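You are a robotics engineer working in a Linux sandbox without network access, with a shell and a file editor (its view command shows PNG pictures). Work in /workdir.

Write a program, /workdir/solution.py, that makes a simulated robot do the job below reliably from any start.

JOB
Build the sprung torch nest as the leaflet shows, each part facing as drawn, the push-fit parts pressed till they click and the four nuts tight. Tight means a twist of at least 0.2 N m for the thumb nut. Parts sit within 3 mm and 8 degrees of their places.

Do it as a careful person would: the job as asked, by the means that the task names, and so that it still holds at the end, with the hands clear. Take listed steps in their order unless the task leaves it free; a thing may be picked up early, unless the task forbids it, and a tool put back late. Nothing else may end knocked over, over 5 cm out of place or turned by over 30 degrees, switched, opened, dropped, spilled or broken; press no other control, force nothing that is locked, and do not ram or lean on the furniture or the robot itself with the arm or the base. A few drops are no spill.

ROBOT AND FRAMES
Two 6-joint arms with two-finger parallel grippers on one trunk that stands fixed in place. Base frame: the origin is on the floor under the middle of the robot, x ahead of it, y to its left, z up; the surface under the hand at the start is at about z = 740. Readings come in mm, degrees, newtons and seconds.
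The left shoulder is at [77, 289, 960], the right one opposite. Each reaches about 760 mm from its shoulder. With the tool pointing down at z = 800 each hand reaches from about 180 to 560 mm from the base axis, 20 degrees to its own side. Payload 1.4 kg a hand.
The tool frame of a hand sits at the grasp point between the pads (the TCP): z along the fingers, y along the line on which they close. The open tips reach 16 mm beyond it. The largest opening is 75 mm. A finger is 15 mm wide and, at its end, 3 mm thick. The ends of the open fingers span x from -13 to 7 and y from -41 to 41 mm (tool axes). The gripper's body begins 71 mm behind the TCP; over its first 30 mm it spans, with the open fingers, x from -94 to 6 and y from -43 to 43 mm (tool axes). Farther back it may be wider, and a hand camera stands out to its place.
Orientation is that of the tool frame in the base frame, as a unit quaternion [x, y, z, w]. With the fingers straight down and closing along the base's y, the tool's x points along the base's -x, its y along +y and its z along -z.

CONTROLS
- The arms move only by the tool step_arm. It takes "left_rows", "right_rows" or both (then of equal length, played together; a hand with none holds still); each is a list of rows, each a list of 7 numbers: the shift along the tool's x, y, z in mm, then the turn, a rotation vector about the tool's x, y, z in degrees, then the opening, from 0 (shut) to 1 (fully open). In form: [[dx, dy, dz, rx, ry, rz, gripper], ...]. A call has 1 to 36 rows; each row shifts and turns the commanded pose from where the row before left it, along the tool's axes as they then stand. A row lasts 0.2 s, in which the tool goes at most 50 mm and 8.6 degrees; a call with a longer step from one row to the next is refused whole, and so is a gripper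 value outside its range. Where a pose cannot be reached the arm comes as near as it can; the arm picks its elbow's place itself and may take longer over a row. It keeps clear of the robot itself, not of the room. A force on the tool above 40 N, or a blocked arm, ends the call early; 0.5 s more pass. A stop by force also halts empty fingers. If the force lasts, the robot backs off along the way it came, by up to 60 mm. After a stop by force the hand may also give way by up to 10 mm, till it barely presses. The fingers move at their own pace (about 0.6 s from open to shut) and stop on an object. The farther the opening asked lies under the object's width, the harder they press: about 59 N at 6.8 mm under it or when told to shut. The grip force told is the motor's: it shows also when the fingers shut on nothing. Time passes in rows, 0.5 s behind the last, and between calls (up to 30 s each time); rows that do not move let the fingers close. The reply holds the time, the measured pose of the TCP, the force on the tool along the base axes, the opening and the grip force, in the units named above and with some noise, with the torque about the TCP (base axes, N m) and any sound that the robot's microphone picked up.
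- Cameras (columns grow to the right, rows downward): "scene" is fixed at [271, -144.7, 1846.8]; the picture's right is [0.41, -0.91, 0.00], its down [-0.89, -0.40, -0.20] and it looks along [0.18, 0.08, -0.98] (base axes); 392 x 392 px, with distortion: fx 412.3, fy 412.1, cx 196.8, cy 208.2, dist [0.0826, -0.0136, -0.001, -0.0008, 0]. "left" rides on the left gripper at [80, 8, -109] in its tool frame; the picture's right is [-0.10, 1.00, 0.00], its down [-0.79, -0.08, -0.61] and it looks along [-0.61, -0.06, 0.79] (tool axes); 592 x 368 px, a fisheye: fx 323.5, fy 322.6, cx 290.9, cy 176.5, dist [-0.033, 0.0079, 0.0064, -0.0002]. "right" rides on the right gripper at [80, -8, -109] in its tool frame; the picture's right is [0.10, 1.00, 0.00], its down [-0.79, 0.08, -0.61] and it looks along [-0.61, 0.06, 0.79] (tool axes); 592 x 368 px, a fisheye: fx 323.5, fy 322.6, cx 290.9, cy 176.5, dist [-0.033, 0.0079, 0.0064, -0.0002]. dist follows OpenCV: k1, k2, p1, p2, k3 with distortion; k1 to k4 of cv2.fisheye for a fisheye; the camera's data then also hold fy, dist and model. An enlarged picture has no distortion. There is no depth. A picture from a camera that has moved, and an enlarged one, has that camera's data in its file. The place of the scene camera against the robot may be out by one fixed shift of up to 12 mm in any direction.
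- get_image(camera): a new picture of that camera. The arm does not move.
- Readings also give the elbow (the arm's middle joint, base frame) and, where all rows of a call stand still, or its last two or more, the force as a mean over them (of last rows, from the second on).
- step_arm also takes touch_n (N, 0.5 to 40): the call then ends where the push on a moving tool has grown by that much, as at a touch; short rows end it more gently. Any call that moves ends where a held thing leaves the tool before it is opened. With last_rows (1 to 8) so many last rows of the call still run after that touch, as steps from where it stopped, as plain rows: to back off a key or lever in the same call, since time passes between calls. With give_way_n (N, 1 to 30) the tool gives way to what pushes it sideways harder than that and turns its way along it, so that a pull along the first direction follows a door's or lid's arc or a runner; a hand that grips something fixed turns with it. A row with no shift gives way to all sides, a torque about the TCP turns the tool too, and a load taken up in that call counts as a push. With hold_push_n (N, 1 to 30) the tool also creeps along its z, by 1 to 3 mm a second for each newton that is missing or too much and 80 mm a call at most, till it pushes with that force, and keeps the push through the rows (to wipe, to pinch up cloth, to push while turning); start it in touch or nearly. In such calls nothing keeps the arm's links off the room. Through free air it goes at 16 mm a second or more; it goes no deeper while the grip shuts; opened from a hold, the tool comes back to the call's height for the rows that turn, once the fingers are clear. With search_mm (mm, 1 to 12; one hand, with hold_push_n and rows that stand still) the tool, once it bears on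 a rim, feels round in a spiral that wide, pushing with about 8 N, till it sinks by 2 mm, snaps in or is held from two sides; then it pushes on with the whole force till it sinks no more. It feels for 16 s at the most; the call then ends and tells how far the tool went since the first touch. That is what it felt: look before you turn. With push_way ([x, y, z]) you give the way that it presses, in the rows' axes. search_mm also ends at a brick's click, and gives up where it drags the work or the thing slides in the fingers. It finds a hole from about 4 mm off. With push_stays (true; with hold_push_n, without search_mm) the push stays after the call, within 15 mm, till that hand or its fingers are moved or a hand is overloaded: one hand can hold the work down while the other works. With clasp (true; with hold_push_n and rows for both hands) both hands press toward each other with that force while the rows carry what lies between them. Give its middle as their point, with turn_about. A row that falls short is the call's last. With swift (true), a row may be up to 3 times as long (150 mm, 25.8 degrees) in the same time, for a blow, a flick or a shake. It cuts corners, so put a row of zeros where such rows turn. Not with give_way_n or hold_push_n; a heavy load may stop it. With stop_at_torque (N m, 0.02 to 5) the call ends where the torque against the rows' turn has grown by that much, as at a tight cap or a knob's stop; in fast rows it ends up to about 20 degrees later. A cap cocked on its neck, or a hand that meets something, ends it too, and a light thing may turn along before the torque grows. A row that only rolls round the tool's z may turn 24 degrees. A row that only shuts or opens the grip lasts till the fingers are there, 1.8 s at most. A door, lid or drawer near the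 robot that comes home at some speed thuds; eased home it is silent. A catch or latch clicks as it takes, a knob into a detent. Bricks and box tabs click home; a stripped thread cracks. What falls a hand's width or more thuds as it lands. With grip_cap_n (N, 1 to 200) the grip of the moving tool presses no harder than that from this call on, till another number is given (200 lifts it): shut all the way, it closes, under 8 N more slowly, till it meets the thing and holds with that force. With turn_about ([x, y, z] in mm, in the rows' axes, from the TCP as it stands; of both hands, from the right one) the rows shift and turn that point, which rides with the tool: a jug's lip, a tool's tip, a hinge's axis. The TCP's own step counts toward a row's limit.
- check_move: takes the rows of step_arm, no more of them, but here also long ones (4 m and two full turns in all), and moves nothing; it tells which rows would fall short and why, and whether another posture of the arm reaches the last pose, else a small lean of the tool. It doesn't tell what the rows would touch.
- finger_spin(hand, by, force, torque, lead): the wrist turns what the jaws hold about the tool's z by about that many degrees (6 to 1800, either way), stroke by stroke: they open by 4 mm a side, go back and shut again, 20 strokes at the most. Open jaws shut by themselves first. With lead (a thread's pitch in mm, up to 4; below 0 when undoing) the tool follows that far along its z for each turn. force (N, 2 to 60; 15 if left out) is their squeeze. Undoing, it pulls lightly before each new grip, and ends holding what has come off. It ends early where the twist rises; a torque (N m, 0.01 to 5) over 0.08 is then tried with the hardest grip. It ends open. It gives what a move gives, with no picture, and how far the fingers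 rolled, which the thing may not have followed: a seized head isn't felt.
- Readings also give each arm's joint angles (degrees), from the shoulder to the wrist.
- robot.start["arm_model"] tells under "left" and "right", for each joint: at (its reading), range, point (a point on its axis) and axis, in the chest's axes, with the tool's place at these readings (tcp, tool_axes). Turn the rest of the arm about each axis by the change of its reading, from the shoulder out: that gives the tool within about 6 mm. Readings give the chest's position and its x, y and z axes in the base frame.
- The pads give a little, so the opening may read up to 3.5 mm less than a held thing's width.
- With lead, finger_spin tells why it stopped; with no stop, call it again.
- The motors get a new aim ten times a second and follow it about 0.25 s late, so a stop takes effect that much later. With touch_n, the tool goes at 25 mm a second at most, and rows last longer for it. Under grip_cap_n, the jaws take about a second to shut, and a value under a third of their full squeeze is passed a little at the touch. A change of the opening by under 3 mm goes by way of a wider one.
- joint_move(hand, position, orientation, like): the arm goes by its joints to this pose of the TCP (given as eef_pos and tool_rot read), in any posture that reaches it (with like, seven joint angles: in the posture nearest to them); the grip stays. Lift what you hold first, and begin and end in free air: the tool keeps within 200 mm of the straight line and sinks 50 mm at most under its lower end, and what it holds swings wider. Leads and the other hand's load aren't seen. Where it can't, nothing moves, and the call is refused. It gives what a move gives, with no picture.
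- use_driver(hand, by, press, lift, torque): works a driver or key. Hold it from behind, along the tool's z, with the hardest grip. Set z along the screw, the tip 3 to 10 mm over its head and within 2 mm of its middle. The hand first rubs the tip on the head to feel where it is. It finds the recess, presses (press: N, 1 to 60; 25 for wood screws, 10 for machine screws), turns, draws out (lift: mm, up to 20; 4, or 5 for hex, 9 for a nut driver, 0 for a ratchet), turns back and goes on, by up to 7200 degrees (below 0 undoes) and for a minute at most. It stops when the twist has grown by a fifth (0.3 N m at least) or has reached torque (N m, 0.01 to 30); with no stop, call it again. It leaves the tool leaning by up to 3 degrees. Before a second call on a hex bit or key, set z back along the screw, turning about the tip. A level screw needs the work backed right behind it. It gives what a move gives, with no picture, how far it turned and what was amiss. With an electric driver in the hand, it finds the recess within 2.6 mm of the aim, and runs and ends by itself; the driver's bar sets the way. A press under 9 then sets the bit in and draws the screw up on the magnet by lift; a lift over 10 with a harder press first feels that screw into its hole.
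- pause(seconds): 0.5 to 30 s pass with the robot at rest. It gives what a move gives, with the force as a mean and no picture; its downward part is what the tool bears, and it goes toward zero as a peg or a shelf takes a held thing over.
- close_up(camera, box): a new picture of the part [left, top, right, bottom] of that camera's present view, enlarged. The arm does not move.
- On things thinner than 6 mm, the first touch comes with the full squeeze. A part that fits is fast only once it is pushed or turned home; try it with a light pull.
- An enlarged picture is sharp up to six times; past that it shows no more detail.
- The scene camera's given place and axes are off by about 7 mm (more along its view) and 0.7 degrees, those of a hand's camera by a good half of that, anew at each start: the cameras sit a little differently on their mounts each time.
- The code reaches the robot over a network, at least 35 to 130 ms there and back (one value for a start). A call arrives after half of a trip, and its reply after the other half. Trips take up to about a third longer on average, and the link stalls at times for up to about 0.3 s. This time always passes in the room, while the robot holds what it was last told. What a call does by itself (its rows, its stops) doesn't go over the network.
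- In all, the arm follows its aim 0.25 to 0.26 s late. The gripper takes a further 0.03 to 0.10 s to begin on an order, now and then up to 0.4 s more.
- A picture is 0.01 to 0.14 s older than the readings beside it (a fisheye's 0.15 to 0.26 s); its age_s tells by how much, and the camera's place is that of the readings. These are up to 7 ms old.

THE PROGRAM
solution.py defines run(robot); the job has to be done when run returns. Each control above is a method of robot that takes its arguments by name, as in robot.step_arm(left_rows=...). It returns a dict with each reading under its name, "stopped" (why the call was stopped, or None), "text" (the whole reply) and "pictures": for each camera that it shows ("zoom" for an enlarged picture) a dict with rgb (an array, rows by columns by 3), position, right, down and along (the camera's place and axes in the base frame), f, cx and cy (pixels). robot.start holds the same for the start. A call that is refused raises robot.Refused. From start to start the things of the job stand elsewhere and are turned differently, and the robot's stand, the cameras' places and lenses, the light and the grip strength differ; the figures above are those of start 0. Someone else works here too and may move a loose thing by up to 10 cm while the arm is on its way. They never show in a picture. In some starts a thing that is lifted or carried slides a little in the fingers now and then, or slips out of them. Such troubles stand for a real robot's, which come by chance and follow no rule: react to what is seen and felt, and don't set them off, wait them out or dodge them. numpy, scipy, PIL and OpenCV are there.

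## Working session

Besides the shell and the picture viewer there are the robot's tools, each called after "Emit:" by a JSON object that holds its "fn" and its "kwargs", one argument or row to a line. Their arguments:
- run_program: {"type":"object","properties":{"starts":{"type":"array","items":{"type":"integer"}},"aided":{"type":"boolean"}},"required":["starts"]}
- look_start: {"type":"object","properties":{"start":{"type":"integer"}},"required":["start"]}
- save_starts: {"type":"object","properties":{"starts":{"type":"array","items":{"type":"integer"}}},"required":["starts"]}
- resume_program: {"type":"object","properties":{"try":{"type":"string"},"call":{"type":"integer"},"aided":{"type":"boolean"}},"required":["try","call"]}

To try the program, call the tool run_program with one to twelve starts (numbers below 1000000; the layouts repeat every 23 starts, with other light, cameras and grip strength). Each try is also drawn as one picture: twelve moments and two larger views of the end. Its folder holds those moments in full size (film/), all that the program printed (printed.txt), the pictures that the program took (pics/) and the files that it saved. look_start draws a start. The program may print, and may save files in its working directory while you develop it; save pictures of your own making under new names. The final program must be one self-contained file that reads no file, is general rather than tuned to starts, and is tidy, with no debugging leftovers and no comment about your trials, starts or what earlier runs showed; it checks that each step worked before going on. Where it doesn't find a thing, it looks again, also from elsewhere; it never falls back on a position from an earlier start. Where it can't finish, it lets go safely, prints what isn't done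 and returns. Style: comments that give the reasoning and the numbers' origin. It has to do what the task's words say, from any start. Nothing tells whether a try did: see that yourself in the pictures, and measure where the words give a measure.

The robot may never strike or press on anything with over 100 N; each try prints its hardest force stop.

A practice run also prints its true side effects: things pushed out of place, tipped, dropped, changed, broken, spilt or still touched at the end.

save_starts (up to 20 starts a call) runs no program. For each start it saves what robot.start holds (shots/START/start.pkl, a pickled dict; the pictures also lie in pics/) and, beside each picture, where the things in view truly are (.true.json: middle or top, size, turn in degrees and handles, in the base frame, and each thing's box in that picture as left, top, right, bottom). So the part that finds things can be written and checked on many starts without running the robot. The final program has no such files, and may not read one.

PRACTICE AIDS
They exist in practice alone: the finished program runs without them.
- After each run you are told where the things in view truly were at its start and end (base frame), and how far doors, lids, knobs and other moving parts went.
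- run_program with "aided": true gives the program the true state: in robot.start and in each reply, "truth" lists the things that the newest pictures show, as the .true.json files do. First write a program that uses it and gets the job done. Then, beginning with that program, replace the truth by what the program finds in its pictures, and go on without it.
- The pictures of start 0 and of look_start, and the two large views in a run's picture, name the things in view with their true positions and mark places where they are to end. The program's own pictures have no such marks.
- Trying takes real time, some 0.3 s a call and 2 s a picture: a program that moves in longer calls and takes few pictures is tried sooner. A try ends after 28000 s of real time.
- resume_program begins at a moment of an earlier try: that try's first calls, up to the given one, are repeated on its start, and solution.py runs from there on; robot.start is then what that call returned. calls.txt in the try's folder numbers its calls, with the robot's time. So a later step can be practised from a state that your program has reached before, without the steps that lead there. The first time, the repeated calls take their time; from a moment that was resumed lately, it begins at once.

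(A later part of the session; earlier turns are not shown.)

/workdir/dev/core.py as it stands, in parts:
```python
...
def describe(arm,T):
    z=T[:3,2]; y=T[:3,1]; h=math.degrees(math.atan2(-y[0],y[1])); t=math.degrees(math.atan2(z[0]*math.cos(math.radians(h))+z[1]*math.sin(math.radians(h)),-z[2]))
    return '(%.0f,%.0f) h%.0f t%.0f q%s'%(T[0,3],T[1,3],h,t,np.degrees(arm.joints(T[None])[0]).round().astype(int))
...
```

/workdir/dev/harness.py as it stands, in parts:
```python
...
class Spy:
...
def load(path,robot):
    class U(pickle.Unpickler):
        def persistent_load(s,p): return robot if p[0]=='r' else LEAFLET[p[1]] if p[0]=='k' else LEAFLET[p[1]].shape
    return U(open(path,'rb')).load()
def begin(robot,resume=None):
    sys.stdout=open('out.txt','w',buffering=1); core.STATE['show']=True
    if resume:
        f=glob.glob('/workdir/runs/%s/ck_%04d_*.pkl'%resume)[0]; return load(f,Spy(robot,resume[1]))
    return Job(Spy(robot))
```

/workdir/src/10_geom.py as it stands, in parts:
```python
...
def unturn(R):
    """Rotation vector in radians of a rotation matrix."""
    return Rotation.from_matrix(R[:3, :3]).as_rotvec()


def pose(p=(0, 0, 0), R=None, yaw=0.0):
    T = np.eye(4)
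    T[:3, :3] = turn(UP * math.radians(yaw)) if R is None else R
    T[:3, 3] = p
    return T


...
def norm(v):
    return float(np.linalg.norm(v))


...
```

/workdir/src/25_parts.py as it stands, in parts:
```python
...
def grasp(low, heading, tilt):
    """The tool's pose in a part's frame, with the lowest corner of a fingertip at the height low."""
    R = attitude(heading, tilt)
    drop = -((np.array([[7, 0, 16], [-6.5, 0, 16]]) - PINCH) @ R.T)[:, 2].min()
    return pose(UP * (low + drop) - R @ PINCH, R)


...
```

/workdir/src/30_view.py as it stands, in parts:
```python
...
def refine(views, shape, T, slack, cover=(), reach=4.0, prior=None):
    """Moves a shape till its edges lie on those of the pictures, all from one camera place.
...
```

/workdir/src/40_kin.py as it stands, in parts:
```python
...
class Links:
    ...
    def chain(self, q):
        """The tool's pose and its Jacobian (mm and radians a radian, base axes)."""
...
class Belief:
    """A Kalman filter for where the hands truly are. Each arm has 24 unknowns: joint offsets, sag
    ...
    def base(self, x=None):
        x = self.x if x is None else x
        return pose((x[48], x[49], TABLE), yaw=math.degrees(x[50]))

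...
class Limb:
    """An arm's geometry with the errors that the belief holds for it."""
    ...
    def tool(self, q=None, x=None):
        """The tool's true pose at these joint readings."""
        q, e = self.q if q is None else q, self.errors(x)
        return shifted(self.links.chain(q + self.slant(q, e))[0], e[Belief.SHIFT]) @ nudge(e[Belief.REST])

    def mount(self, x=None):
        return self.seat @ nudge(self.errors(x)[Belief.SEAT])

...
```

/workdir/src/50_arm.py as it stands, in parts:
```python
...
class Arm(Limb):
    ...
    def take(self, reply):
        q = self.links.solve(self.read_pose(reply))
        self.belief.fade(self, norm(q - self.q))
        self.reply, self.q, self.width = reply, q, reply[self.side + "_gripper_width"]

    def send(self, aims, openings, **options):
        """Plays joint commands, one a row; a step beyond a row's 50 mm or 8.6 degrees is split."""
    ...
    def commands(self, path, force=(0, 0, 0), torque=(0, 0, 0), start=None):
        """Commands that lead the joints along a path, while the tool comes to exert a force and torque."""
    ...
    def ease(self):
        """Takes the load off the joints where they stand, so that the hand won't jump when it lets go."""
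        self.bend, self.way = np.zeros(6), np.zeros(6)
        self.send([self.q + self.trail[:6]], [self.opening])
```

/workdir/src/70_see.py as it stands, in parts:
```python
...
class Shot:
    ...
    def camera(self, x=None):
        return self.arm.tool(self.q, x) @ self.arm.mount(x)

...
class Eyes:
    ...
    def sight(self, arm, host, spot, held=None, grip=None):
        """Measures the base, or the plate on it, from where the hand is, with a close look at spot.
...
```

```bash
cd /workdir; cat dev/core.py dev/harness.py dev/t2.py dev/mont.py solution.py; ls runs/018_start1; cat runs/018_start1/out.txt
```

```text
import glob,os,pickle,sys
_d=os.path.dirname(os.path.abspath(__file__))
for _f in sorted(glob.glob(_d+'/../src/*.py')):
    exec(compile(open(_f).read(),_f,'exec'))
from mont import mont
np.set_printoptions(precision=2,suppress=True,linewidth=170)
def draw(view,items,scale=1,crop=None,flip=True):
    im=np.clip(view.rgb[:,:,::-1],0,255).astype(np.uint8).copy()
    if scale!=1: im=cv2.resize(im,None,fx=scale,fy=scale,interpolation=cv2.INTER_CUBIC)
    for it in items:
        sh,T=it[:2]; cover=it[2] if len(it)>2 else ()
        _,u,n,_,_=view.trace(sh,T,cover,300)
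        for x,y in np.round((u+.5)*scale-.5).astype(int): im[y,x]=(255,0,255)
    return im[::-1,::-1].copy() if flip else im
import time as _time
STATE=dict(t=0,n=0,k=0,show=False,t0=_time.time())
def log(*a): print('[%d %.0fs r%.0f c%.0f]'%(STATE['n'],STATE['t'],_time.time()-STATE['t0'],_time.process_time()),*a)
def mmdeg(T): x=six(T); return np.r_[x[:3],np.degrees(x[3:])].round(1)
def describe(arm,T):
    z=T[:3,2]; y=T[:3,1]; h=math.degrees(math.atan2(-y[0],y[1])); t=math.degrees(math.atan2(z[0]*math.cos(math.radians(h))+z[1]*math.sin(math.radians(h)),-z[2]))
    return '(%.0f,%.0f) h%.0f t%.0f q%s'%(T[0,3],T[1,3],h,t,np.degrees(arm.joints(T[None])[0]).round().astype(int))
def show(name,view,items,data=None):
    if not STATE['show']: return
    os.makedirs('dbg',exist_ok=True); base='dbg/%04d_%s'%(STATE['n'],name)
    cv2.imwrite(base+'.jpg',draw(view,items),[1,85])
    if data is not None: pickle.dump(data,open(base+'.pkl','wb'))
from core import *
import core,time,io,traceback
class Spy:
    def __init__(s,robot,n=0): s.r=robot; s.start=robot.start; s.n=n; s.last=robot.start; s.f=open('texts.txt','w',buffering=1)
    def __getattr__(s,k):
        def call(**a):
            s.n+=1; r=getattr(s.r,k)(**a); s.last=r; core.STATE['t']=r.get('time',core.STATE['t']); core.STATE['n']=s.n
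            s.f.write('#%d %s %s\n%s\n'%(s.n,k,{x:(len(v) if x.endswith('rows') else v) for x,v in a.items()},r['text'])); return r
        return call
GLOB={id(k):('k',i) for i,k in enumerate(LEAFLET)}; GLOB.update({id(k.shape):('s',i) for i,k in enumerate(LEAFLET)})
def save(job,name):
    class P(pickle.Pickler):
        def persistent_id(s,o): return ('r',0) if isinstance(o,Spy) else GLOB.get(id(o))
    with open('ck_%04d_%s.pkl'%(job.robot.n,name.replace(' ','_')),'wb') as f: P(f).dump(job)
def load(path,robot):
    class U(pickle.Unpickler):
        def persistent_load(s,p): return robot if p[0]=='r' else LEAFLET[p[1]] if p[0]=='k' else LEAFLET[p[1]].shape
    return U(open(path,'rb')).load()
def begin(robot,resume=None):
    sys.stdout=open('out.txt','w',buffering=1); core.STATE['show']=True
    if resume:
        f=glob.glob('/workdir/runs/%s/ck_%04d_*.pkl'%resume)[0]; return load(f,Spy(robot,resume[1]))
    return Job(Spy(robot))
from core import *
import time
from see1 import RUNS
class R:
    def __init__(s,d): s.start=d['start']
for run in RUNS[:int(sys.argv[1])]:
    d=pickle.load(open(f'../runs/{run}/data.pkl','rb')); job=Job(R(d)); arms={a.side:a for a in job.arms}
    def tour(v):
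        out=[]
        for h,q,w,p,_ in d['pics']: a=arms[h]; a.q=q; a.width=w; out.append(Shot(a,p))
        return out
    job.eyes.tour=tour; job.eyes.survey(); b=job.bench
    for kind in LEAFLET:
        for seat in kind.seats:
            host=job.plate if kind.on_plate else 'base'; target=(b.frame(host)@seat)[:3,3]
            if not b.loose(kind): print('MISSING',kind.name); continue
            th=min(b.loose(kind),key=lambda t:norm(t.T[:3,3]-target)); th.looked_at=True
            for k in range(3):
                t0=time.time()
                try: leg=b.plan(th,seat,host)
                except Trouble as e: print(e); break
                a=leg.arm; print(kind.name,a.side,leg.last,describe(a,th.T@leg.grasp),describe(a,(b.frame(host) if leg.last else np.eye(4))@leg.end@leg.grasp),'%.1fs'%(time.time()-t0))
                if leg.last: break
                th.T=leg.end
            th.host,th.T=host,seat
            if kind is PLATE: job.plate=th
import sys, cv2, numpy as np
def mont(files, out, cols=3, scale=1.0, label=True):
    ims=[]
    for f in files:
        im=cv2.imread(f) if isinstance(f,str) else f
        if scale!=1: im=cv2.resize(im,None,fx=scale,fy=scale,interpolation=cv2.INTER_CUBIC if scale>1 else cv2.INTER_AREA)
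        if label and isinstance(f,str): cv2.putText(im,f.split('/')[-1][:-4],(3,12),0,0.4,(0,0,255),1)
        ims.append(im)
    h=max(i.shape[0] for i in ims); w=max(i.shape[1] for i in ims)
    rows=(len(ims)+cols-1)//cols
    M=np.zeros((rows*h,cols*w,3),np.uint8)
    for k,im in enumerate(ims):
        M[k//cols*h:k//cols*h+im.shape[0],k%cols*w:k%cols*w+im.shape[1]]=im
    cv2.imwrite(out,M)
if __name__=='__main__':
    mont(sys.argv[4:],sys.argv[1],int(sys.argv[2]),float(sys.argv[3]))
import sys; sys.path.insert(0,'/workdir/dev')
from harness import *
def run(robot):
    job=begin(robot)
    try:
        job.eyes.survey(); save(job,'survey')
        for kind in LEAFLET[:4]:
            for seat in kind.seats:
                job.install(kind,seat); save(job,kind.name)
    except Exception: traceback.print_exc(file=sys.stdout)
calls.txt
ck_0021_survey.pkl
dbg
film
film.png
out.txt
pics
printed.txt
solution.py
texts.txt
[21 29s r40 c7] first fits [0.83654962802068, 0.8562820980253657]
[21 29s r41 c8]   base left 0.83 12
[21 29s r41 c8]   base left 0.78 14
[21 29s r41 c8]   base left 0.83 4
[21 29s r42 c8]   base right 0.85 6
[21 29s r42 c9]   base right 0.8 8
[21 29s r42 c9] front [1.4, np.float32(1.9798112)]
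[21 29s r45 c11] tube [(0.6, 0.58, array([ 756., -416.])), (0.1, 0.57, array([268., 420.])), (0.2, 0.48, array([344., 420.]))]
[21 29s r45 c12] ring [(0.87, 0.79, array([ 660., -252.]))]
[21 29s r45 c12] sensor [(0.68, 0.87, array([ 588., -396.]))]
[21 29s r45 c12] limit switch [(0.35, 0.54, array([448., 216.]))]
[21 29s r45 c12] stop buffer [(0.79, 0.67, array([452.,  32.])), (0.79, 0.66, array([444., 124.]))]
[21 29s r46 c12] red spring [(0.95, 0.87, array([548., 172.])), (0.94, 0.85, array([376.,  60.])), (0.53, 0.57, array([452., 400.]))]
[21 29s r46 c13] blue spring [(0.85, 0.69, array([400., -20.])), (0.84, 0.69, array([644., -20.])), (0.58, 0.46, array([480., 344.]))]
[21 29s r46 c13] thumb nut [(0.65, 0.59, array([ 456., -256.])), (0.62, 0.55, array([ 524., -300.])), (0.54, 0.51, array([ 648., -416.])), (0.46, 0.44, array([ 288., -272.]))]
[21 29s r46 c13] guide bush [(0.86, 0.86, array([ 388., -168.])), (0.79, 0.81, array([ 444., -320.])), (0.88, 0.8, array([ 444., -104.])), (0.81, 0.79, array([ 400., -348.]))]
[21 29s r46 c13] stock [('plate', array([653.98, 140.36])), ('tube', array([ 756., -416.])), ('ring', array([ 660., -252.])), ('sensor', array([ 588., -396.])), ('limit switch', array([448., 216.])), ('stop buffer', array([452.,  32.])), ('stop buffer', array([444., 124.])), ('red spring', array([548., 172.])), ('red spring', array([376.,  60.])), ('blue spring', array([400., -20.])), ('blue spring', array([644., -20.])), ('thumb nut', array([ 456., -256.])), ('thumb nut', array([ 524., -300.])), ('thumb nut', array([ 648., -416.])), ('thumb nut', array([ 288., -272.])), ('guide bush', array([ 388., -168.])), ('guide bush', array([ 444., -104.])), ('guide bush', array([ 400., -348.])), ('guide bush', array([ 444., -320.]))]
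[21 29s r46 c13] leg limit switch left last (441,217) h-10 t40 q[-13  26 124 -13  -1  -2] (536,-107) h-40 t40 q[-41  65  43  29   1   0]
[24 48s r65 c21] locate limit switch [0.77 0.77 0.68 0.73 0.72 0.65 0.61 0.32] [3.25 4.52 1.81] z 1.8 yaw 74 lean 1.8
[24 48s r66 c22] leg limit switch left [300. 100.] (451,221) h-16 t10 q[-12  40  87  41   2   5] (300,100) h-90 t10 q[-43  26 111  33   8  47]
[26 60s r75 c23] locate limit switch [0.71] [0.12 2.48 0.92] z 2.7 yaw 74 lean 0.5
[28 63s r77 c23]   at grasp [ 3.2 -1.2  0.8  0.1  0.4  0. ] [-3.26 -0.38 -1.34]
[30 66s r78 c23]   at grasp [-0.1  0.2  0.3  0.1 -0.3 -0.3] [ 0.2   0.16 -0.3 ]
[31 67s r79 c23]   width 27.1 28.0
[33 71s r85 c23] in hand limit switch 0.71 [ 0.8  1.7  2.8  0.4 -0.4  0.3]
[34 74s r88 c23]   put down [-1.4  3.9  5.7  0.7 -0.   0.4]
[36 75s r89 c23] leg limit switch right last (299,99) h90 t30 q[ 55  43  84  31 -17 -31] (537,-111) h-0 t30 q[23 50 67 37 11 21]
[39 85s r96 c23] locate limit switch [0.77] [ 0.13 -1.63  0.03] z 5.7 yaw -1 lean 0.8
[41 87s r99 c23]   at grasp [ 1.3 -0.2  0.3 -0.4  0.2  0.1] [ 0.14 -0.95 -0.93]
[42 88s r100 c23]   width 26.9 28.0
[45 95s r109 c24] in hand limit switch 0.8 [-0.7  3.  -1.5 -1.7  0.9  1.8]
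[45 95s r110 c25] sight 0.57 [ 0.   2.8  4.2 -0.3  0.1 -0.4]
[45 95s r110 c25]   surprise 16 [ 0.  -0.1  0.  -0.1 -0.  -0. ]
[46 98s r113 c25]   ready [-1.8  2.7  2.   0.5  0.4  0.1]
[48 100s r116 c25]   ready [ 2.5 -1.1  0.  -0.5 -0.3 -0.4]
[50 103s r119 c25]   ready [ 1.   0.1  0.8  0.1 -0.2 -0.3]
[52 105s r121 c25]   ready [ 1.2  0.7  2.1 -0.1 -0.1 -0.1]
[54 105s r123 c25] in hand limit switch 0.77 [-0.   0.1  0.1  0.   0.   0.2]
[54 105s r124 c25] sight 0.6 [-1.   0.1  0.9 -0.   0.2  0.1]
[54 105s r124 c25]   surprise 3 [-0. -0.  0. -0.  0.  0.]
[54 105s r124 c25]   seen ready [ 2.   0.6  1.3 -0.  -0.2  0. ]
[55 108s r126 c25]   entered [-0.2 -1.9  5.7 -0.3 -0.2  0.4] of -1.8000000000000007 [-3.1, -2.1, 6.8]
[57 110s r129 c25]   ready [-0.6 -1.   1.1  0.1  0.  -0.2]
[59 112s r131 c26]   ready [-1.2  1.6  2.9  0.4  0.1 -0.1]
[61 114s r133 c26]   ready [-2.   2.   1.4  0.5  0.2  0. ]
[63 116s r135 c26]   ready [-1.2 -0.   1.3  0.1  0.   0.2]
[65 116s r138 c26] in hand limit switch 0.76 [ 0.   0.1 -0.1  0.   0.   0.1]
[65 116s r138 c26] sight 0.59 [-2.1 -0.9  0.4 -0.1  0.1  0.3]
[65 116s r138 c26]   surprise 6 [-0.  -0.1  0.  -0.   0.1  0.1]
[65 116s r138 c26]   seen ready [ 0.8  0.9  0.8  0.2 -0.   0.1]
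[66 119s r141 c26]   entered [-0.6  0.1 -0.8  0.2  0.   0.1] of -1.8000000000000007 [-0.6, -0.5, 5.0]
[67 120s r142 c26]   pressed 8 [-0.7 -0.8 -1.5 -0.   0.1  0.3] [1.1, 0.5, 10.5] []
[68 121s r144 c26]   pressed 14 [-0.4 -2.  -2.7 -0.2 -0.1  0.4] [1.4, -0.5, 15.8] []
[69 123s r146 c26]   pressed 20 [ 1.5 -5.5 -5.3 -0.9 -0.4  0.7] [-0.5, -0.3, 21.9] []
[70 124s r147 c26]   pressed 26 [  3.1  -9.  -11.5  -1.6  -0.9   0.7] [-0.6, -1.8, 27.3] []
Traceback (most recent call last):
  File "solution.py", line 9, in run
    job.install(kind,seat); save(job,kind.name)
    ~~~~~~~~~~~^^^^^^^^^^^
  File "/workdir/dev/../src/80_work.py", line 128, in install
    self.fit(leg, seat, host)
    ~~~~~~~~^^^^^^^^^^^^^^^^^
  File "/workdir/dev/../src/80_work.py", line 113, in fit
    arm.follow(arm.line(shifted(arm.tool(), -UP * 1), 0.34), free=False, force=-force * UP, wait=1)
    ~~~~~~~~~~^^^^^^^^^^^^^^^^^^^^^^^^^^^^^^^^^^^^^^^^^^^^^^^^^^^^^^^^^^^^^^^^^^^^^^^^^^^^^^^^^^^^^
  File "/workdir/dev/../src/50_arm.py", line 87, in follow
    self.send(aims, [self.opening if opening is None else opening] * len(aims))
    ~~~~~~~~~^^^^^^^^^^^^^^^^^^^^^^^^^^^^^^^^^^^^^^^^^^^^^^^^^^^^^^^^^^^^^^^^^^
  File "/workdir/dev/../src/50_arm.py", line 63, in send
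    raise Trouble(reply["stopped"])
core.Trouble: stopped in row 4 (right hand): the arm was blocked; the commanded pose is now the measured one
```

```bash
cd /workdir; tail -60 runs/018_start1/texts.txt | cut -c1-900; sed -n '/pick\|leg/,$p' runs/018_start11/out.txt | cut -c1-200
```

```text
left_moment: [-0.04, -0.02, -0.06]
left_gripper_width: 35.8
left_finger_force: 0.1
left_joint angles: [6.4, -5.8, 0.0, 106.2, 68.3, 89.9, 5.7]
left_elbow: [53.0, 301.3, 1223.4]
right_eef_pos: [530.7, -115.4, 775.8]
right_tool_rot: [0.018, 0.97, -0.019, 0.242]
right_wrist_force: [-0.5, -0.3, 21.9]
right_moment: [0.07, -0.05, 0.14]
right_gripper_width: 26.9
right_finger_force: 50.8
right_joint angles: [23.9, 49.3, 0.0, 83.5, 22.4, 103.4, 23.1]
right_elbow: [259.9, -212.5, 1131.9]
right joints allow a turn about the tool's z of: [90.0, -150.0]
chest position: [-0.3, 0.2, 959.9]
chest axes: [[1.0, 0.0, 0.0004], [0.0, 1.0, -0.0001], [-0.0004, 0.0001, 1.0]]
#70 step_arm {'right_rows': 4}
time: 124.0
left_eef_pos: [306.8, 267.8, 993.1]
left_tool_rot: [0.005, 0.995, -0.012, 0.098]
left_wrist_force: [0.2, -0.4, -0.6]
left_moment: [-0.02, -0.02, 0.0]
left_gripper_width: 35.8
left_finger_force: 0.0
left_joint angles: [6.4, -5.8, 0.0, 106.2, 68.3, 89.9, 5.7]
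left_elbow: [53.0, 301.3, 1223.4]
right_eef_pos: [527.5, -116.7, 769.9]
right_tool_rot: [0.017, 0.971, -0.023, 0.236]
right_wrist_force: [-0.6, -1.8, 27.3]
right_moment: [0.19, -0.15, 0.22]
right_gripper_width: 26.9
right_finger_force: 51.3
right_joint angles: [23.9, 49.9, 0.0, 83.5, 22.6, 103.5, 23.1]
right_elbow: [262.1, -210.0, 1129.8]
right joints allow a turn about the tool's z of: [90.0, -150.0]
chest position: [-0.3, 0.2, 959.9]
chest axes: [[1.0, 0.0, 0.0005], [0.0, 1.0, -0.0001], [-0.0005, 0.0001, 1.0]]
#71 step_arm {'right_rows': 4}
time: 125.3
left_eef_pos: [306.7, 267.4, 992.9]
left_tool_rot: [0.006, 0.995, -0.012, 0.097]
left_wrist_force: [0.6, -0.5, 0.2]
left_moment: [0.02, -0.01, -0.01]
left_gripper_width: 35.8
left_finger_force: 0.1
left_joint angles: [6.4, -5.8, 0.0, 106.3, 68.3, 89.8, 5.7]
left_elbow: [53.0, 301.3, 1223.4]
right_eef_pos: [536.4, -114.0, 779.3]
right_tool_rot: [0.019, 0.967, -0.017, 0.255]
right_wrist_force: [0.6, 0.3, 5.4]
right_moment: [0.01, 0.2, -0.02]
right_gripper_width: 26.9
right_finger_force: 50.6
right_joint angles: [23.9, 49.0, 0.0, 83.5, 21.0, 103.8, 23.0]
right_elbow: [259.4, -211.1, 1133.0]
right joints allow a turn about the tool's z of: [90.0, -140.0]
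chest position: [-0.1, 0.1, 959.9]
chest axes: [[1.0, -0.0001, 0.0001], [0.0001, 1.0, 0.0], [-0.0001, 0.0, 1.0]]
stops so far: 1
stopped in row 4 (right hand): the arm was blocked; the commanded pose is now the measured one
[22 32s r47 c13] leg limit switch left last (523,118) h-20 t35 q[-21  44  87  14   1  -1] (542,-48) h-37 t35 q[-35  62  47  35   3   1]
[25 49s r66 c22] locate limit switch [0.77 0.74 0.78 0.77 0.78 0.24 0.25 0.51] [4.29 0.68 2.87] z 2.9 yaw 171 lean 0.8
[25 49s r66 c22] leg limit switch left last (533,122) h-99 t35 q[-13  62  47  67  37  85] (541,-51) h-7 t35 q[-39  66  39  44 -16 -27]
[27 63s r74 c23] locate limit switch [0.67] [ 2.37  3.74 -0.68] z 2.2 yaw 171 lean 0.8
[29 66s r77 c23]   at grasp [ 0.5 -0.3  1.2 -0.1 -0.   0.1] [-0.33 -0.23 -1.22]
[30 67s r78 c23]   width 27.3 28.0
[33 75s r89 c23] in hand limit switch 0.62 [  0.    2.3  -1.9 -10.1  -0.2  -2.1]
[33 75s r89 c23] sight 0.6 [ 1.5  2.   4.8  0.3 -0.3  0.1]
[33 75s r89 c24]   surprise 12 [ 0. -0.  0. -0. -0. -0.]
[34 82s r97 c24]   ready [-0.3 -1.9 -1.6 -0.7 -0.2 -0. ]
[36 84s r100 c24]   ready [ 2.1  2.3  3.7  0.4 -0.3 -0.1]
[38 87s r102 c24]   ready [-1.   1.7  3.6  0.2 -0.   0.2]
[40 89s r105 c24]   ready [ 0.6  2.6  2.5  0.7 -0.3  0. ]
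[42 89s r107 c24] in hand limit switch 0.85 [ 0.1 -3.9  0.  -5.8 -1.1 -3.3]
[42 89s r108 c24] sight 0.61 [-0.1  0.   2.  -0.2 -0.1  0.4]
[42 89s r108 c24]   surprise 11 [ 0. -0.  0. -0.  0.  0.]
[42 89s r108 c24]   seen ready [ 0.9 -1.5  0.5 -4.9 -1.2 -3.7]
[43 93s r112 c24]   entered [-1.  -2.3  3.4 -0.3  0.7 -0. ] of -1.8000000000000007 [-1.2, 0.1, 6.6]
[44 94s r113 c24]   pressed 8 [-0.1 -3.6  1.6 -0.5  0.6 -0. ] [0.0, -0.9, 9.7] []
[45 96s r115 c24]   pressed 14 [-0.5 -6.3 -2.3 -0.8  0.7  0. ] [-5.2, 4.1, 15.7] []
Traceback (most recent call last):
  File "solution.py", line 9, in run
    job.install(kind,seat); save(job,kind.name)
    ~~~~~~~~~~~^^^^^^^^^^^
  File "/workdir/dev/../src/80_work.py", line 128, in install
    self.fit(leg, seat, host)
    ~~~~~~~~^^^^^^^^^^^^^^^^^
  File "/workdir/dev/../src/80_work.py", line 113, in fit
    arm.follow(arm.line(shifted(arm.tool(), -UP * 1), 0.34), free=False, force=-force * UP, wait=1)
    ~~~~~~~~~~^^^^^^^^^^^^^^^^^^^^^^^^^^^^^^^^^^^^^^^^^^^^^^^^^^^^^^^^^^^^^^^^^^^^^^^^^^^^^^^^^^^^^
  File "/workdir/dev/../src/50_arm.py", line 87, in follow
    self.send(aims, [self.opening if opening is None else opening] * len(aims))
    ~~~~~~~~~^^^^^^^^^^^^^^^^^^^^^^^^^^^^^^^^^^^^^^^^^^^^^^^^^^^^^^^^^^^^^^^^^^
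  File "/workdir/dev/../src/50_arm.py", line 63, in send
    raise Trouble(reply["stopped"])
core.Trouble: stopped in row 4 (left hand): the arm was blocked; the commanded pose is now the measured one
```

View /workdir/runs/018_start1/film.png

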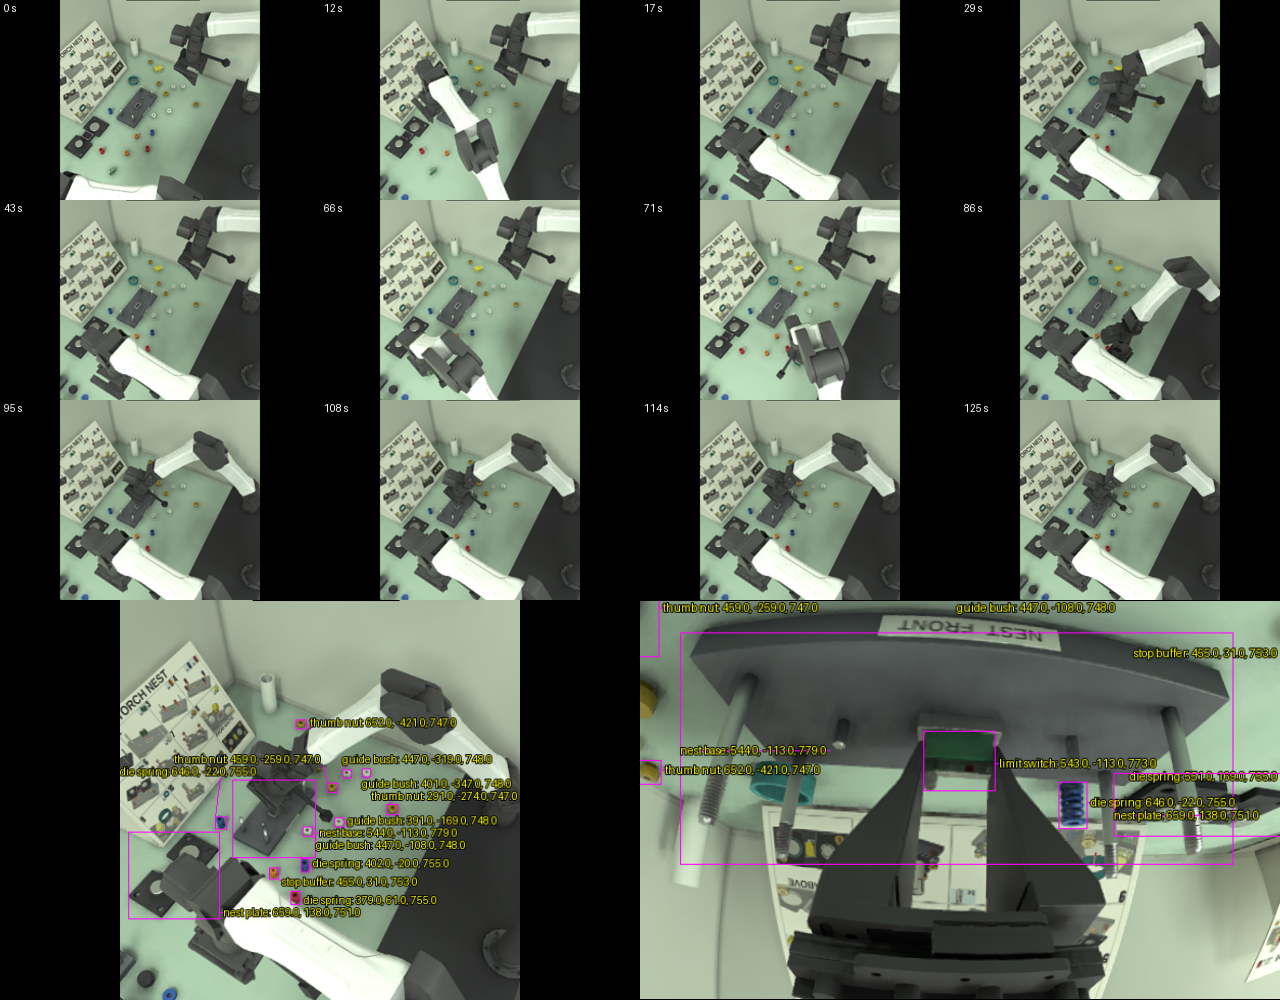

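```bash
cd /workdir/dev; cat > t3.py <<'E'
from core import *
import pickle
st=pickle.load(open('../shots/1/start.pkl','rb'))
b=Belief(); a=Limb('right',st,b)
for name,q,fs in (('s1',[23,50,67,37,11,21],(14,20,26,29,32)),('s11',[-39,66,39,44,-16,-27],(8,14,17,20)),('table',[0,30,90,55,0,0],(14,20,25))):
    q=np.radians(q); T,J=a.links.chain(q)
    for f in fs:
        d=J.T@np.r_[0,0,-f,0,0,0]/Arm.STIFF
        T2=a.links.chain(q+d)[0]
        print(name,f,np.degrees(d),(T2-T)[:3,3],norm((T2-T)[:3,3]).__round__(),np.degrees(norm(unturn(inv(T)@T2))).round(1))
E
python3 t3.py; ls ../runs/018_start1/film | tail -4; cat ../runs/018_start1/calls.txt | tail -12; cat ../runs/018_start1/printed.txt | head
```

```text
s1 14 [ 0.    4.97  2.94  5.49 -1.17  0.01] [-56.51 -20.27 -57.75] 83 13.4
s1 20 [ 0.    7.1   4.2   7.84 -1.68  0.02] [-82.7  -29.8  -77.99] 118 19.2
s1 26 [ 0.    9.22  5.46 10.2  -2.18  0.02] [-109.73  -39.68  -95.42] 151 25.0
s1 29 [ 0.   10.29  6.09 11.37 -2.43  0.02] [-123.47  -44.72 -103.08] 167 27.8
s1 32 [ 0.   11.35  6.72 12.55 -2.68  0.02] [-137.33  -49.8  -110.02] 183 30.7
s11 8 [0.   3.29 1.91 4.11 1.05 0.05] [-31.92  21.99 -47.81] 62 9.4
s11 14 [0.   5.76 3.34 7.2  1.83 0.08] [-58.1   40.29 -79.32] 106 16.4
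s11 17 [0.   6.99 4.06 8.74 2.23 0.1 ] [-71.78  49.92 -93.61] 128 19.9
s11 20 [ 0.    8.23  4.77 10.28  2.62  0.12] [ -85.79   59.82 -106.9 ] 150 23.5
table 14 [ 0.    3.28  1.96 -1.83 -0.    0.  ] [-14.01   0.   -25.59] 29 3.4
table 20 [ 0.    4.69  2.8  -2.62 -0.    0.  ] [-20.66   0.   -36.15] 42 4.9
table 25 [ 0.    5.87  3.5  -3.27 -0.    0.  ] [-26.48   0.   -44.76] 52 6.1
08_95s.png
09_108s.png
10_114s.png
11_125s.png
60 112.8 s step_arm
61 113.9 s step_arm
62 114.9 s step_arm
63 116.1 s step_arm
64 116.1 s get_image
65 116.2 s close_up
66 118.6 s step_arm
67 119.9 s step_arm
68 121.3 s step_arm
69 122.7 s step_arm
70 124.0 s step_arm
71 125.3 s step_arm
```

```bash
cd /workdir; cp solution.py dev/stub1.py; cat > solution.py <<'E'
import sys; sys.path.insert(0,'/workdir/dev')
from harness import *
def run(robot):
    job=begin(robot) if 0 else None
    sys.stdout=open('out.txt','w',buffering=1)
    robot=Spy(robot)
    try:
        st=pickle.load(open('/workdir/shots/1/start.pkl','rb'))
        keep=robot.start; robot.start=st
        arm=Arm(robot,'right',Belief()); arm.take(keep); arm.aim=arm.q.copy(); arm.opening=0
        def look(name):
            r=robot.close_up(camera='right',box=[240,80,380,220]); cv2.imwrite(name+'.png',r['pictures']['zoom']['rgb'][::-1,::-1,::-1])
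            print(name,[t for t in r.get('truth',[]) if 'switch' in str(t) or 'base' in str(t)])
        look('a0')
        q=arm.q.copy()
        for f in (10,18,23,26,28,30,32):
            arm.send(arm.commands([q]*3,force=-f*UP),[0]*3)
            print(f,arm.reply['right_eef_pos'],arm.reply['right_wrist_force'],np.degrees(arm.aim-arm.q),arm.sounds)
            look('a%d'%f)
    except Exception: traceback.print_exc(file=sys.stdout)
E
```

```text
(no output)
```

Emit:
{"fn": "resume_program", "kwargs": {
  "try": "018_start1",
  "call": 66,
  "aided": true
}}

```text
start 1: the program ran to its end; ended at 124 s after 8 calls; force stops 0; side effects: nf switch is still touched; picture: runs/019_start1/film.png
truly, at the start (base frame, mm): nest base middle [544.0, -113.0, 779.0], turned -91.0 degrees; die spring middle [379.0, 61.0, 755.0], turned -97.0 degrees; die spring middle [646.0, -22.0, 755.0], turned -93.0 degrees; die spring middle [551.0, 169.0, 755.0], turned -172.0 degrees; die spring middle [402.0, -20.0, 755.0], turned 103.0 degrees; nest plate middle [659.0, 138.0, 751.0], turned -91.0 degrees; guide bush middle [391.0, -169.0, 748.0], turned 155.0 degrees; guide bush middle [447.0, -108.0, 748.0], turned -63.0 degrees; guide bush middle [401.0, -347.0, 748.0], turned 88.0 degrees; guide bush middle [447.0, -319.0, 748.0], turned -106.0 degrees; limit switch middle [457.0, 220.0, 755.0], turned 74.0 degrees; stop buffer middle [448.0, 123.0, 753.0], turned 162.0 degrees; stop buffer middle [455.0, 31.0, 753.0], turned 102.0 degrees; thumb nut middle [652.0, -421.0, 747.0], turned 158.0 degrees; thumb nut middle [291.0, -274.0, 747.0], turned -134.0 degrees; thumb nut middle [459.0, -259.0, 747.0], turned 179.0 degrees
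truly, at the end (base frame, mm): nest base middle [544.0, -113.0, 779.0], turned -91.0 degrees; die spring middle [379.0, 61.0, 755.0], turned -97.0 degrees; die spring middle [646.0, -22.0, 755.0], turned -93.0 degrees; die spring middle [551.0, 169.0, 755.0], turned -172.0 degrees; die spring middle [402.0, -20.0, 755.0], turned 103.0 degrees; nest plate middle [659.0, 138.0, 751.0], turned -91.0 degrees; guide bush middle [391.0, -169.0, 748.0], turned 155.0 degrees; guide bush middle [447.0, -108.0, 748.0], turned -63.0 degrees; guide bush middle [401.0, -347.0, 748.0], turned 88.0 degrees; guide bush middle [447.0, -319.0, 748.0], turned -106.0 degrees; limit switch middle [543.0, -113.0, 773.0], turned -92.0 degrees; stop buffer middle [448.0, 123.0, 753.0], turned 162.0 degrees; stop buffer middle [455.0, 31.0, 753.0], turned 102.0 degrees; thumb nut middle [652.0, -421.0, 747.0], turned 158.0 degrees; thumb nut middle [291.0, -274.0, 747.0], turned -134.0 degrees; thumb nut middle [459.0, -259.0, 747.0], turned 179.0 degrees
```

```bash
cd /workdir/runs/019_start1; cat out.txt | cut -c1-700; ls; python3 ../../dev/mont.py ../../v/a.png 2 1 $(ls a*.png | sort -V | sed -n '1p;$p')
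```

```text
a0 [{'name': 'nest base', 'centre': [544.0, -113.0, 779.0], 'size': [220.0, 104.0, 78.0], 'yaw': -91.0, 'tilt': 0, 'foot_top_z': [740.0, 818.0]}, {'name': 'limit switch', 'centre': [542.0, -115.0, 779.0], 'size': [28.0, 14.0, 29.0], 'yaw': -92.0, 'tilt': 2, 'foot_top_z': [764.0, 794.0]}]
10 [534.8, -113.8, 778.2] [2.3, 0.8, 15.1] [ 0.02  2.45  2.02  4.84 -0.7   0.31] ['heard']
a10 [{'name': 'nest base', 'centre': [544.0, -113.0, 779.0], 'size': [220.0, 104.0, 78.0], 'yaw': -91.0, 'tilt': 0, 'foot_top_z': [740.0, 818.0]}, {'name': 'limit switch', 'centre': [543.0, -113.0, 773.0], 'size': [28.0, 14.0, 29.0], 'yaw': -92.0, 'tilt': 1, 'foot_top_z': [758.0, 787.0]}]
18 [532.5, -114.8, 777.2] [-0.6, -0.8, 19.5] [ 0.03  4.39  3.23  7.66 -1.29  0.77] ['heard']
a18 [{'name': 'nest base', 'centre': [544.0, -113.0, 779.0], 'size': [220.0, 104.0, 78.0], 'yaw': -91.0, 'tilt': 0, 'foot_top_z': [740.0, 818.0]}, {'name': 'limit switch', 'centre': [543.0, -113.0, 773.0], 'size': [28.0, 14.0, 29.0], 'yaw': -92.0, 'tilt': 1, 'foot_top_z': [758.0, 787.0]}]
23 [529.7, -115.4, 774.9] [-0.5, -2.8, 25.1] [ 0.2   6.08  3.95  9.44 -1.93  0.79] ['heard']
a23 [{'name': 'nest base', 'centre': [544.0, -113.0, 779.0], 'size': [220.0, 104.0, 78.0], 'yaw': -91.0, 'tilt': 0, 'foot_top_z': [740.0, 818.0]}, {'name': 'limit switch', 'centre': [543.0, -113.0, 773.0], 'size': [28.0, 14.0, 29.0], 'yaw': -92.0, 'tilt': 1, 'foot_top_z': [758.0, 787.0]}]
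Traceback (most recent call last):
  File "solution.py", line 17, in run
    arm.send(arm.commands([q]*3,force=-f*UP),[0]*3)
    ~~~~~~~~^^^^^^^^^^^^^^^^^^^^^^^^^^^^^^^^^^^^^^^
  File "/workdir/dev/../src/50_arm.py", line 63, in send
    raise Trouble(reply["stopped"])
core.Trouble: stopped in row 3 (right hand): the arm was blocked; the commanded pose is now the measured one
a0.png
a10.png
a18.png
a23.png
calls.txt
film
film.png
out.txt
pics
printed.txt
solution.py
texts.txt
```

View /workdir/v/a.png

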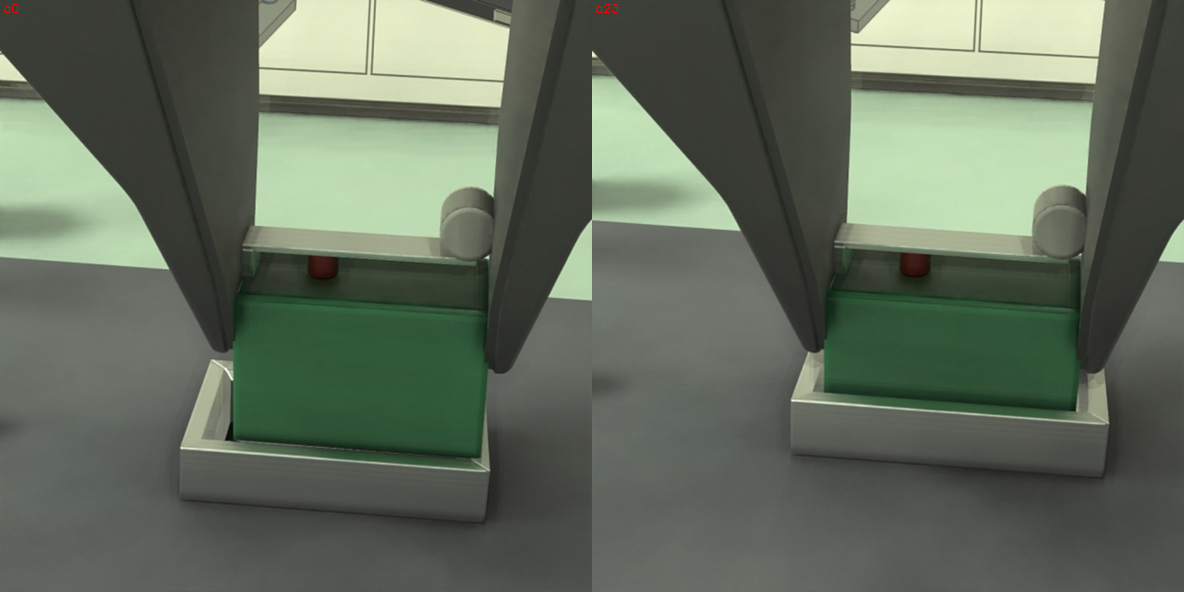

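```bash
cd /workdir/runs/019_start1; grep -n -i "heard\|^#\|^time\|right_eef" texts.txt | head -30; grep -n -i "heard\|sound" ../018_start*/texts.txt; cat calls.txt | tail -12; grep -A12 "^#6[3-7]" ../018_start1/texts.txt | grep "^#\|right_eef\|^time"
```

```text
1:#1 close_up {'camera': 'right', 'box': [240, 80, 380, 220]}
3:#2 step_arm {'right_rows': 3}
4:time: 119.3
13:right_eef_pos: [534.8, -113.8, 778.2]
24:heard: snap
25:#3 close_up {'camera': 'right', 'box': [240, 80, 380, 220]}
27:#4 step_arm {'right_rows': 3}
28:time: 120.7
37:right_eef_pos: [532.5, -114.8, 777.2]
48:#5 close_up {'camera': 'right', 'box': [240, 80, 380, 220]}
50:#6 step_arm {'right_rows': 3}
51:time: 122.0
60:right_eef_pos: [529.7, -115.4, 774.9]
71:#7 close_up {'camera': 'right', 'box': [240, 80, 380, 220]}
73:#8 step_arm {'right_rows': 3}
74:time: 123.7
83:right_eef_pos: [536.6, -114.1, 779.6]
../018_start1/texts.txt:1037:heard: snap
63 115.5 s step_arm
64 115.6 s get_image
65 115.7 s close_up
66 118.0 s step_arm
67 118.1 s close_up
68 119.3 s step_arm
69 119.4 s close_up
70 120.7 s step_arm
71 120.8 s close_up
72 122.0 s step_arm
73 122.0 s close_up
74 123.7 s step_arm
#63 step_arm {'right_rows': 3}
time: 116.1
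right_eef_pos: [536.6, -114.8, 792.8]
#64 get_image {'camera': 'right'}
#65 close_up {'camera': 'right', 'box': [243, 84, 345, 186]}
#66 step_arm {'right_rows': 6}
time: 118.6
right_eef_pos: [535.9, -113.4, 780.0]
#67 step_arm {'right_rows': 4}
time: 119.9
right_eef_pos: [535.0, -113.4, 779.3]
```

```bash
cd /workdir; cat > solution.py <<'E'
import sys; sys.path.insert(0,'/workdir/dev')
from harness import *
def run(robot):
    job=begin(robot,('018_start1',21))
    try:
        arm=job.arms[1]; b=job.belief
        goal=b.base()@pose((0,0,16+25))@grasp(10,90,30)
        print(describe(arm,goal))
        job.go(arm,goal,30); job.eyes.sight(arm,'base',np.array([(0,0,20.)]))
        rec=[]
        def look(tag):
            shot=job.eyes.shot(arm); prior=inv(arm.camera())@b.base()
            fit=refine([shot.view],BASE,prior,[6,6,4,1.5,1.5,1.5],[shot.fingers],5)
            fit=refine([shot.view],BASE,fit.T,[6,6,4,1.5,1.5,1.5],[shot.fingers],2)
            true=b.base()@inv(fit.T)@inv(arm.mount())
            rec.append((tag,arm.q.copy(),arm.aim.copy(),true,arm.tool()))
            print(tag,'q-aim',np.degrees(arm.aim-arm.q),'dq',np.degrees(arm.q-rec[max(0,len(rec)-2)][1]),'true-read',(true-arm.tool())[:3,3],np.degrees(unturn(true[:3,:3]@arm.tool()[:3,:3].T)))
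        print('trail',np.degrees(arm.trail))
        arm.ease(); look('ease'); arm.ease(); look('ease')
        for j,steps in ((0,(.5,.1,-.1,-.5,-.1,.1,.2)),(4,(1,.3,-.3,-1,-.3,.3,.15,-.15)),(3,(1,.3,-.3,-1,-.3,.3,.15,-.15)),(1,(-.6,.6,-.6,.6)),(2,(-.6,.6,-.3,.3)),(5,(1,-1,1))):
            for d in steps:
                mid=arm.q+arm.trail[:6]; e=np.eye(6)[j]; a=mid+e*np.sign(d)*arm.trail[6+j]
                aims=[a,a+e*np.radians(d)/2,a+e*np.radians(d)]
                arm.send(aims,[30]*3); look('j%d %+.2f'%(j,d))
        pickle.dump(rec,open('rec.pkl','wb'))
    except Exception: traceback.print_exc(file=sys.stdout)
E
```

```text
(no output)
```

Emit:
{"fn": "resume_program", "kwargs": {
  "try": "018_start1",
  "call": 21
}}

```text
start 1: the program ran to its end; ended at 82 s after 75 calls; force stops 0; side effects: none; picture: runs/020_start1/film.png
truly, at the start (base frame, mm): nest base middle [544.0, -113.0, 779.0], turned -91.0 degrees; die spring middle [379.0, 61.0, 755.0], turned -97.0 degrees; die spring middle [646.0, -22.0, 755.0], turned -93.0 degrees; die spring middle [551.0, 169.0, 755.0], turned -172.0 degrees; die spring middle [402.0, -20.0, 755.0], turned 103.0 degrees; nest plate middle [659.0, 138.0, 751.0], turned -91.0 degrees; guide bush middle [391.0, -169.0, 748.0], turned 155.0 degrees; guide bush middle [447.0, -108.0, 748.0], turned -63.0 degrees; guide bush middle [401.0, -347.0, 748.0], turned 88.0 degrees; guide bush middle [447.0, -319.0, 748.0], turned -106.0 degrees; limit switch middle [457.0, 220.0, 755.0], turned 74.0 degrees; stop buffer middle [448.0, 123.0, 753.0], turned 162.0 degrees; stop buffer middle [455.0, 31.0, 753.0], turned 102.0 degrees; thumb nut middle [652.0, -421.0, 747.0], turned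 158.0 degrees; thumb nut middle [291.0, -274.0, 747.0], turned -134.0 degrees; thumb nut middle [459.0, -259.0, 747.0], turned 179.0 degrees
truly, at the end (base frame, mm): nest base middle [544.0, -113.0, 779.0], turned -91.0 degrees; die spring middle [379.0, 61.0, 755.0], turned -97.0 degrees; die spring middle [646.0, -22.0, 755.0], turned -93.0 degrees; die spring middle [551.0, 169.0, 755.0], turned -172.0 degrees; die spring middle [402.0, -20.0, 755.0], turned 103.0 degrees; nest plate middle [659.0, 138.0, 751.0], turned -91.0 degrees; guide bush middle [391.0, -169.0, 748.0], turned 155.0 degrees; guide bush middle [447.0, -108.0, 748.0], turned -63.0 degrees; guide bush middle [401.0, -347.0, 748.0], turned 88.0 degrees; guide bush middle [447.0, -319.0, 748.0], turned -106.0 degrees; limit switch middle [457.0, 220.0, 755.0], turned 74.0 degrees; stop buffer middle [448.0, 123.0, 753.0], turned 162.0 degrees; stop buffer middle [455.0, 31.0, 753.0], turned 102.0 degrees; thumb nut middle [652.0, -421.0, 747.0], turned 158.0 degrees; thumb nut middle [291.0, -274.0, 747.0], turned -134.0 degrees; thumb nut middle [459.0, -259.0, 747.0], turned 179.0 degrees
```

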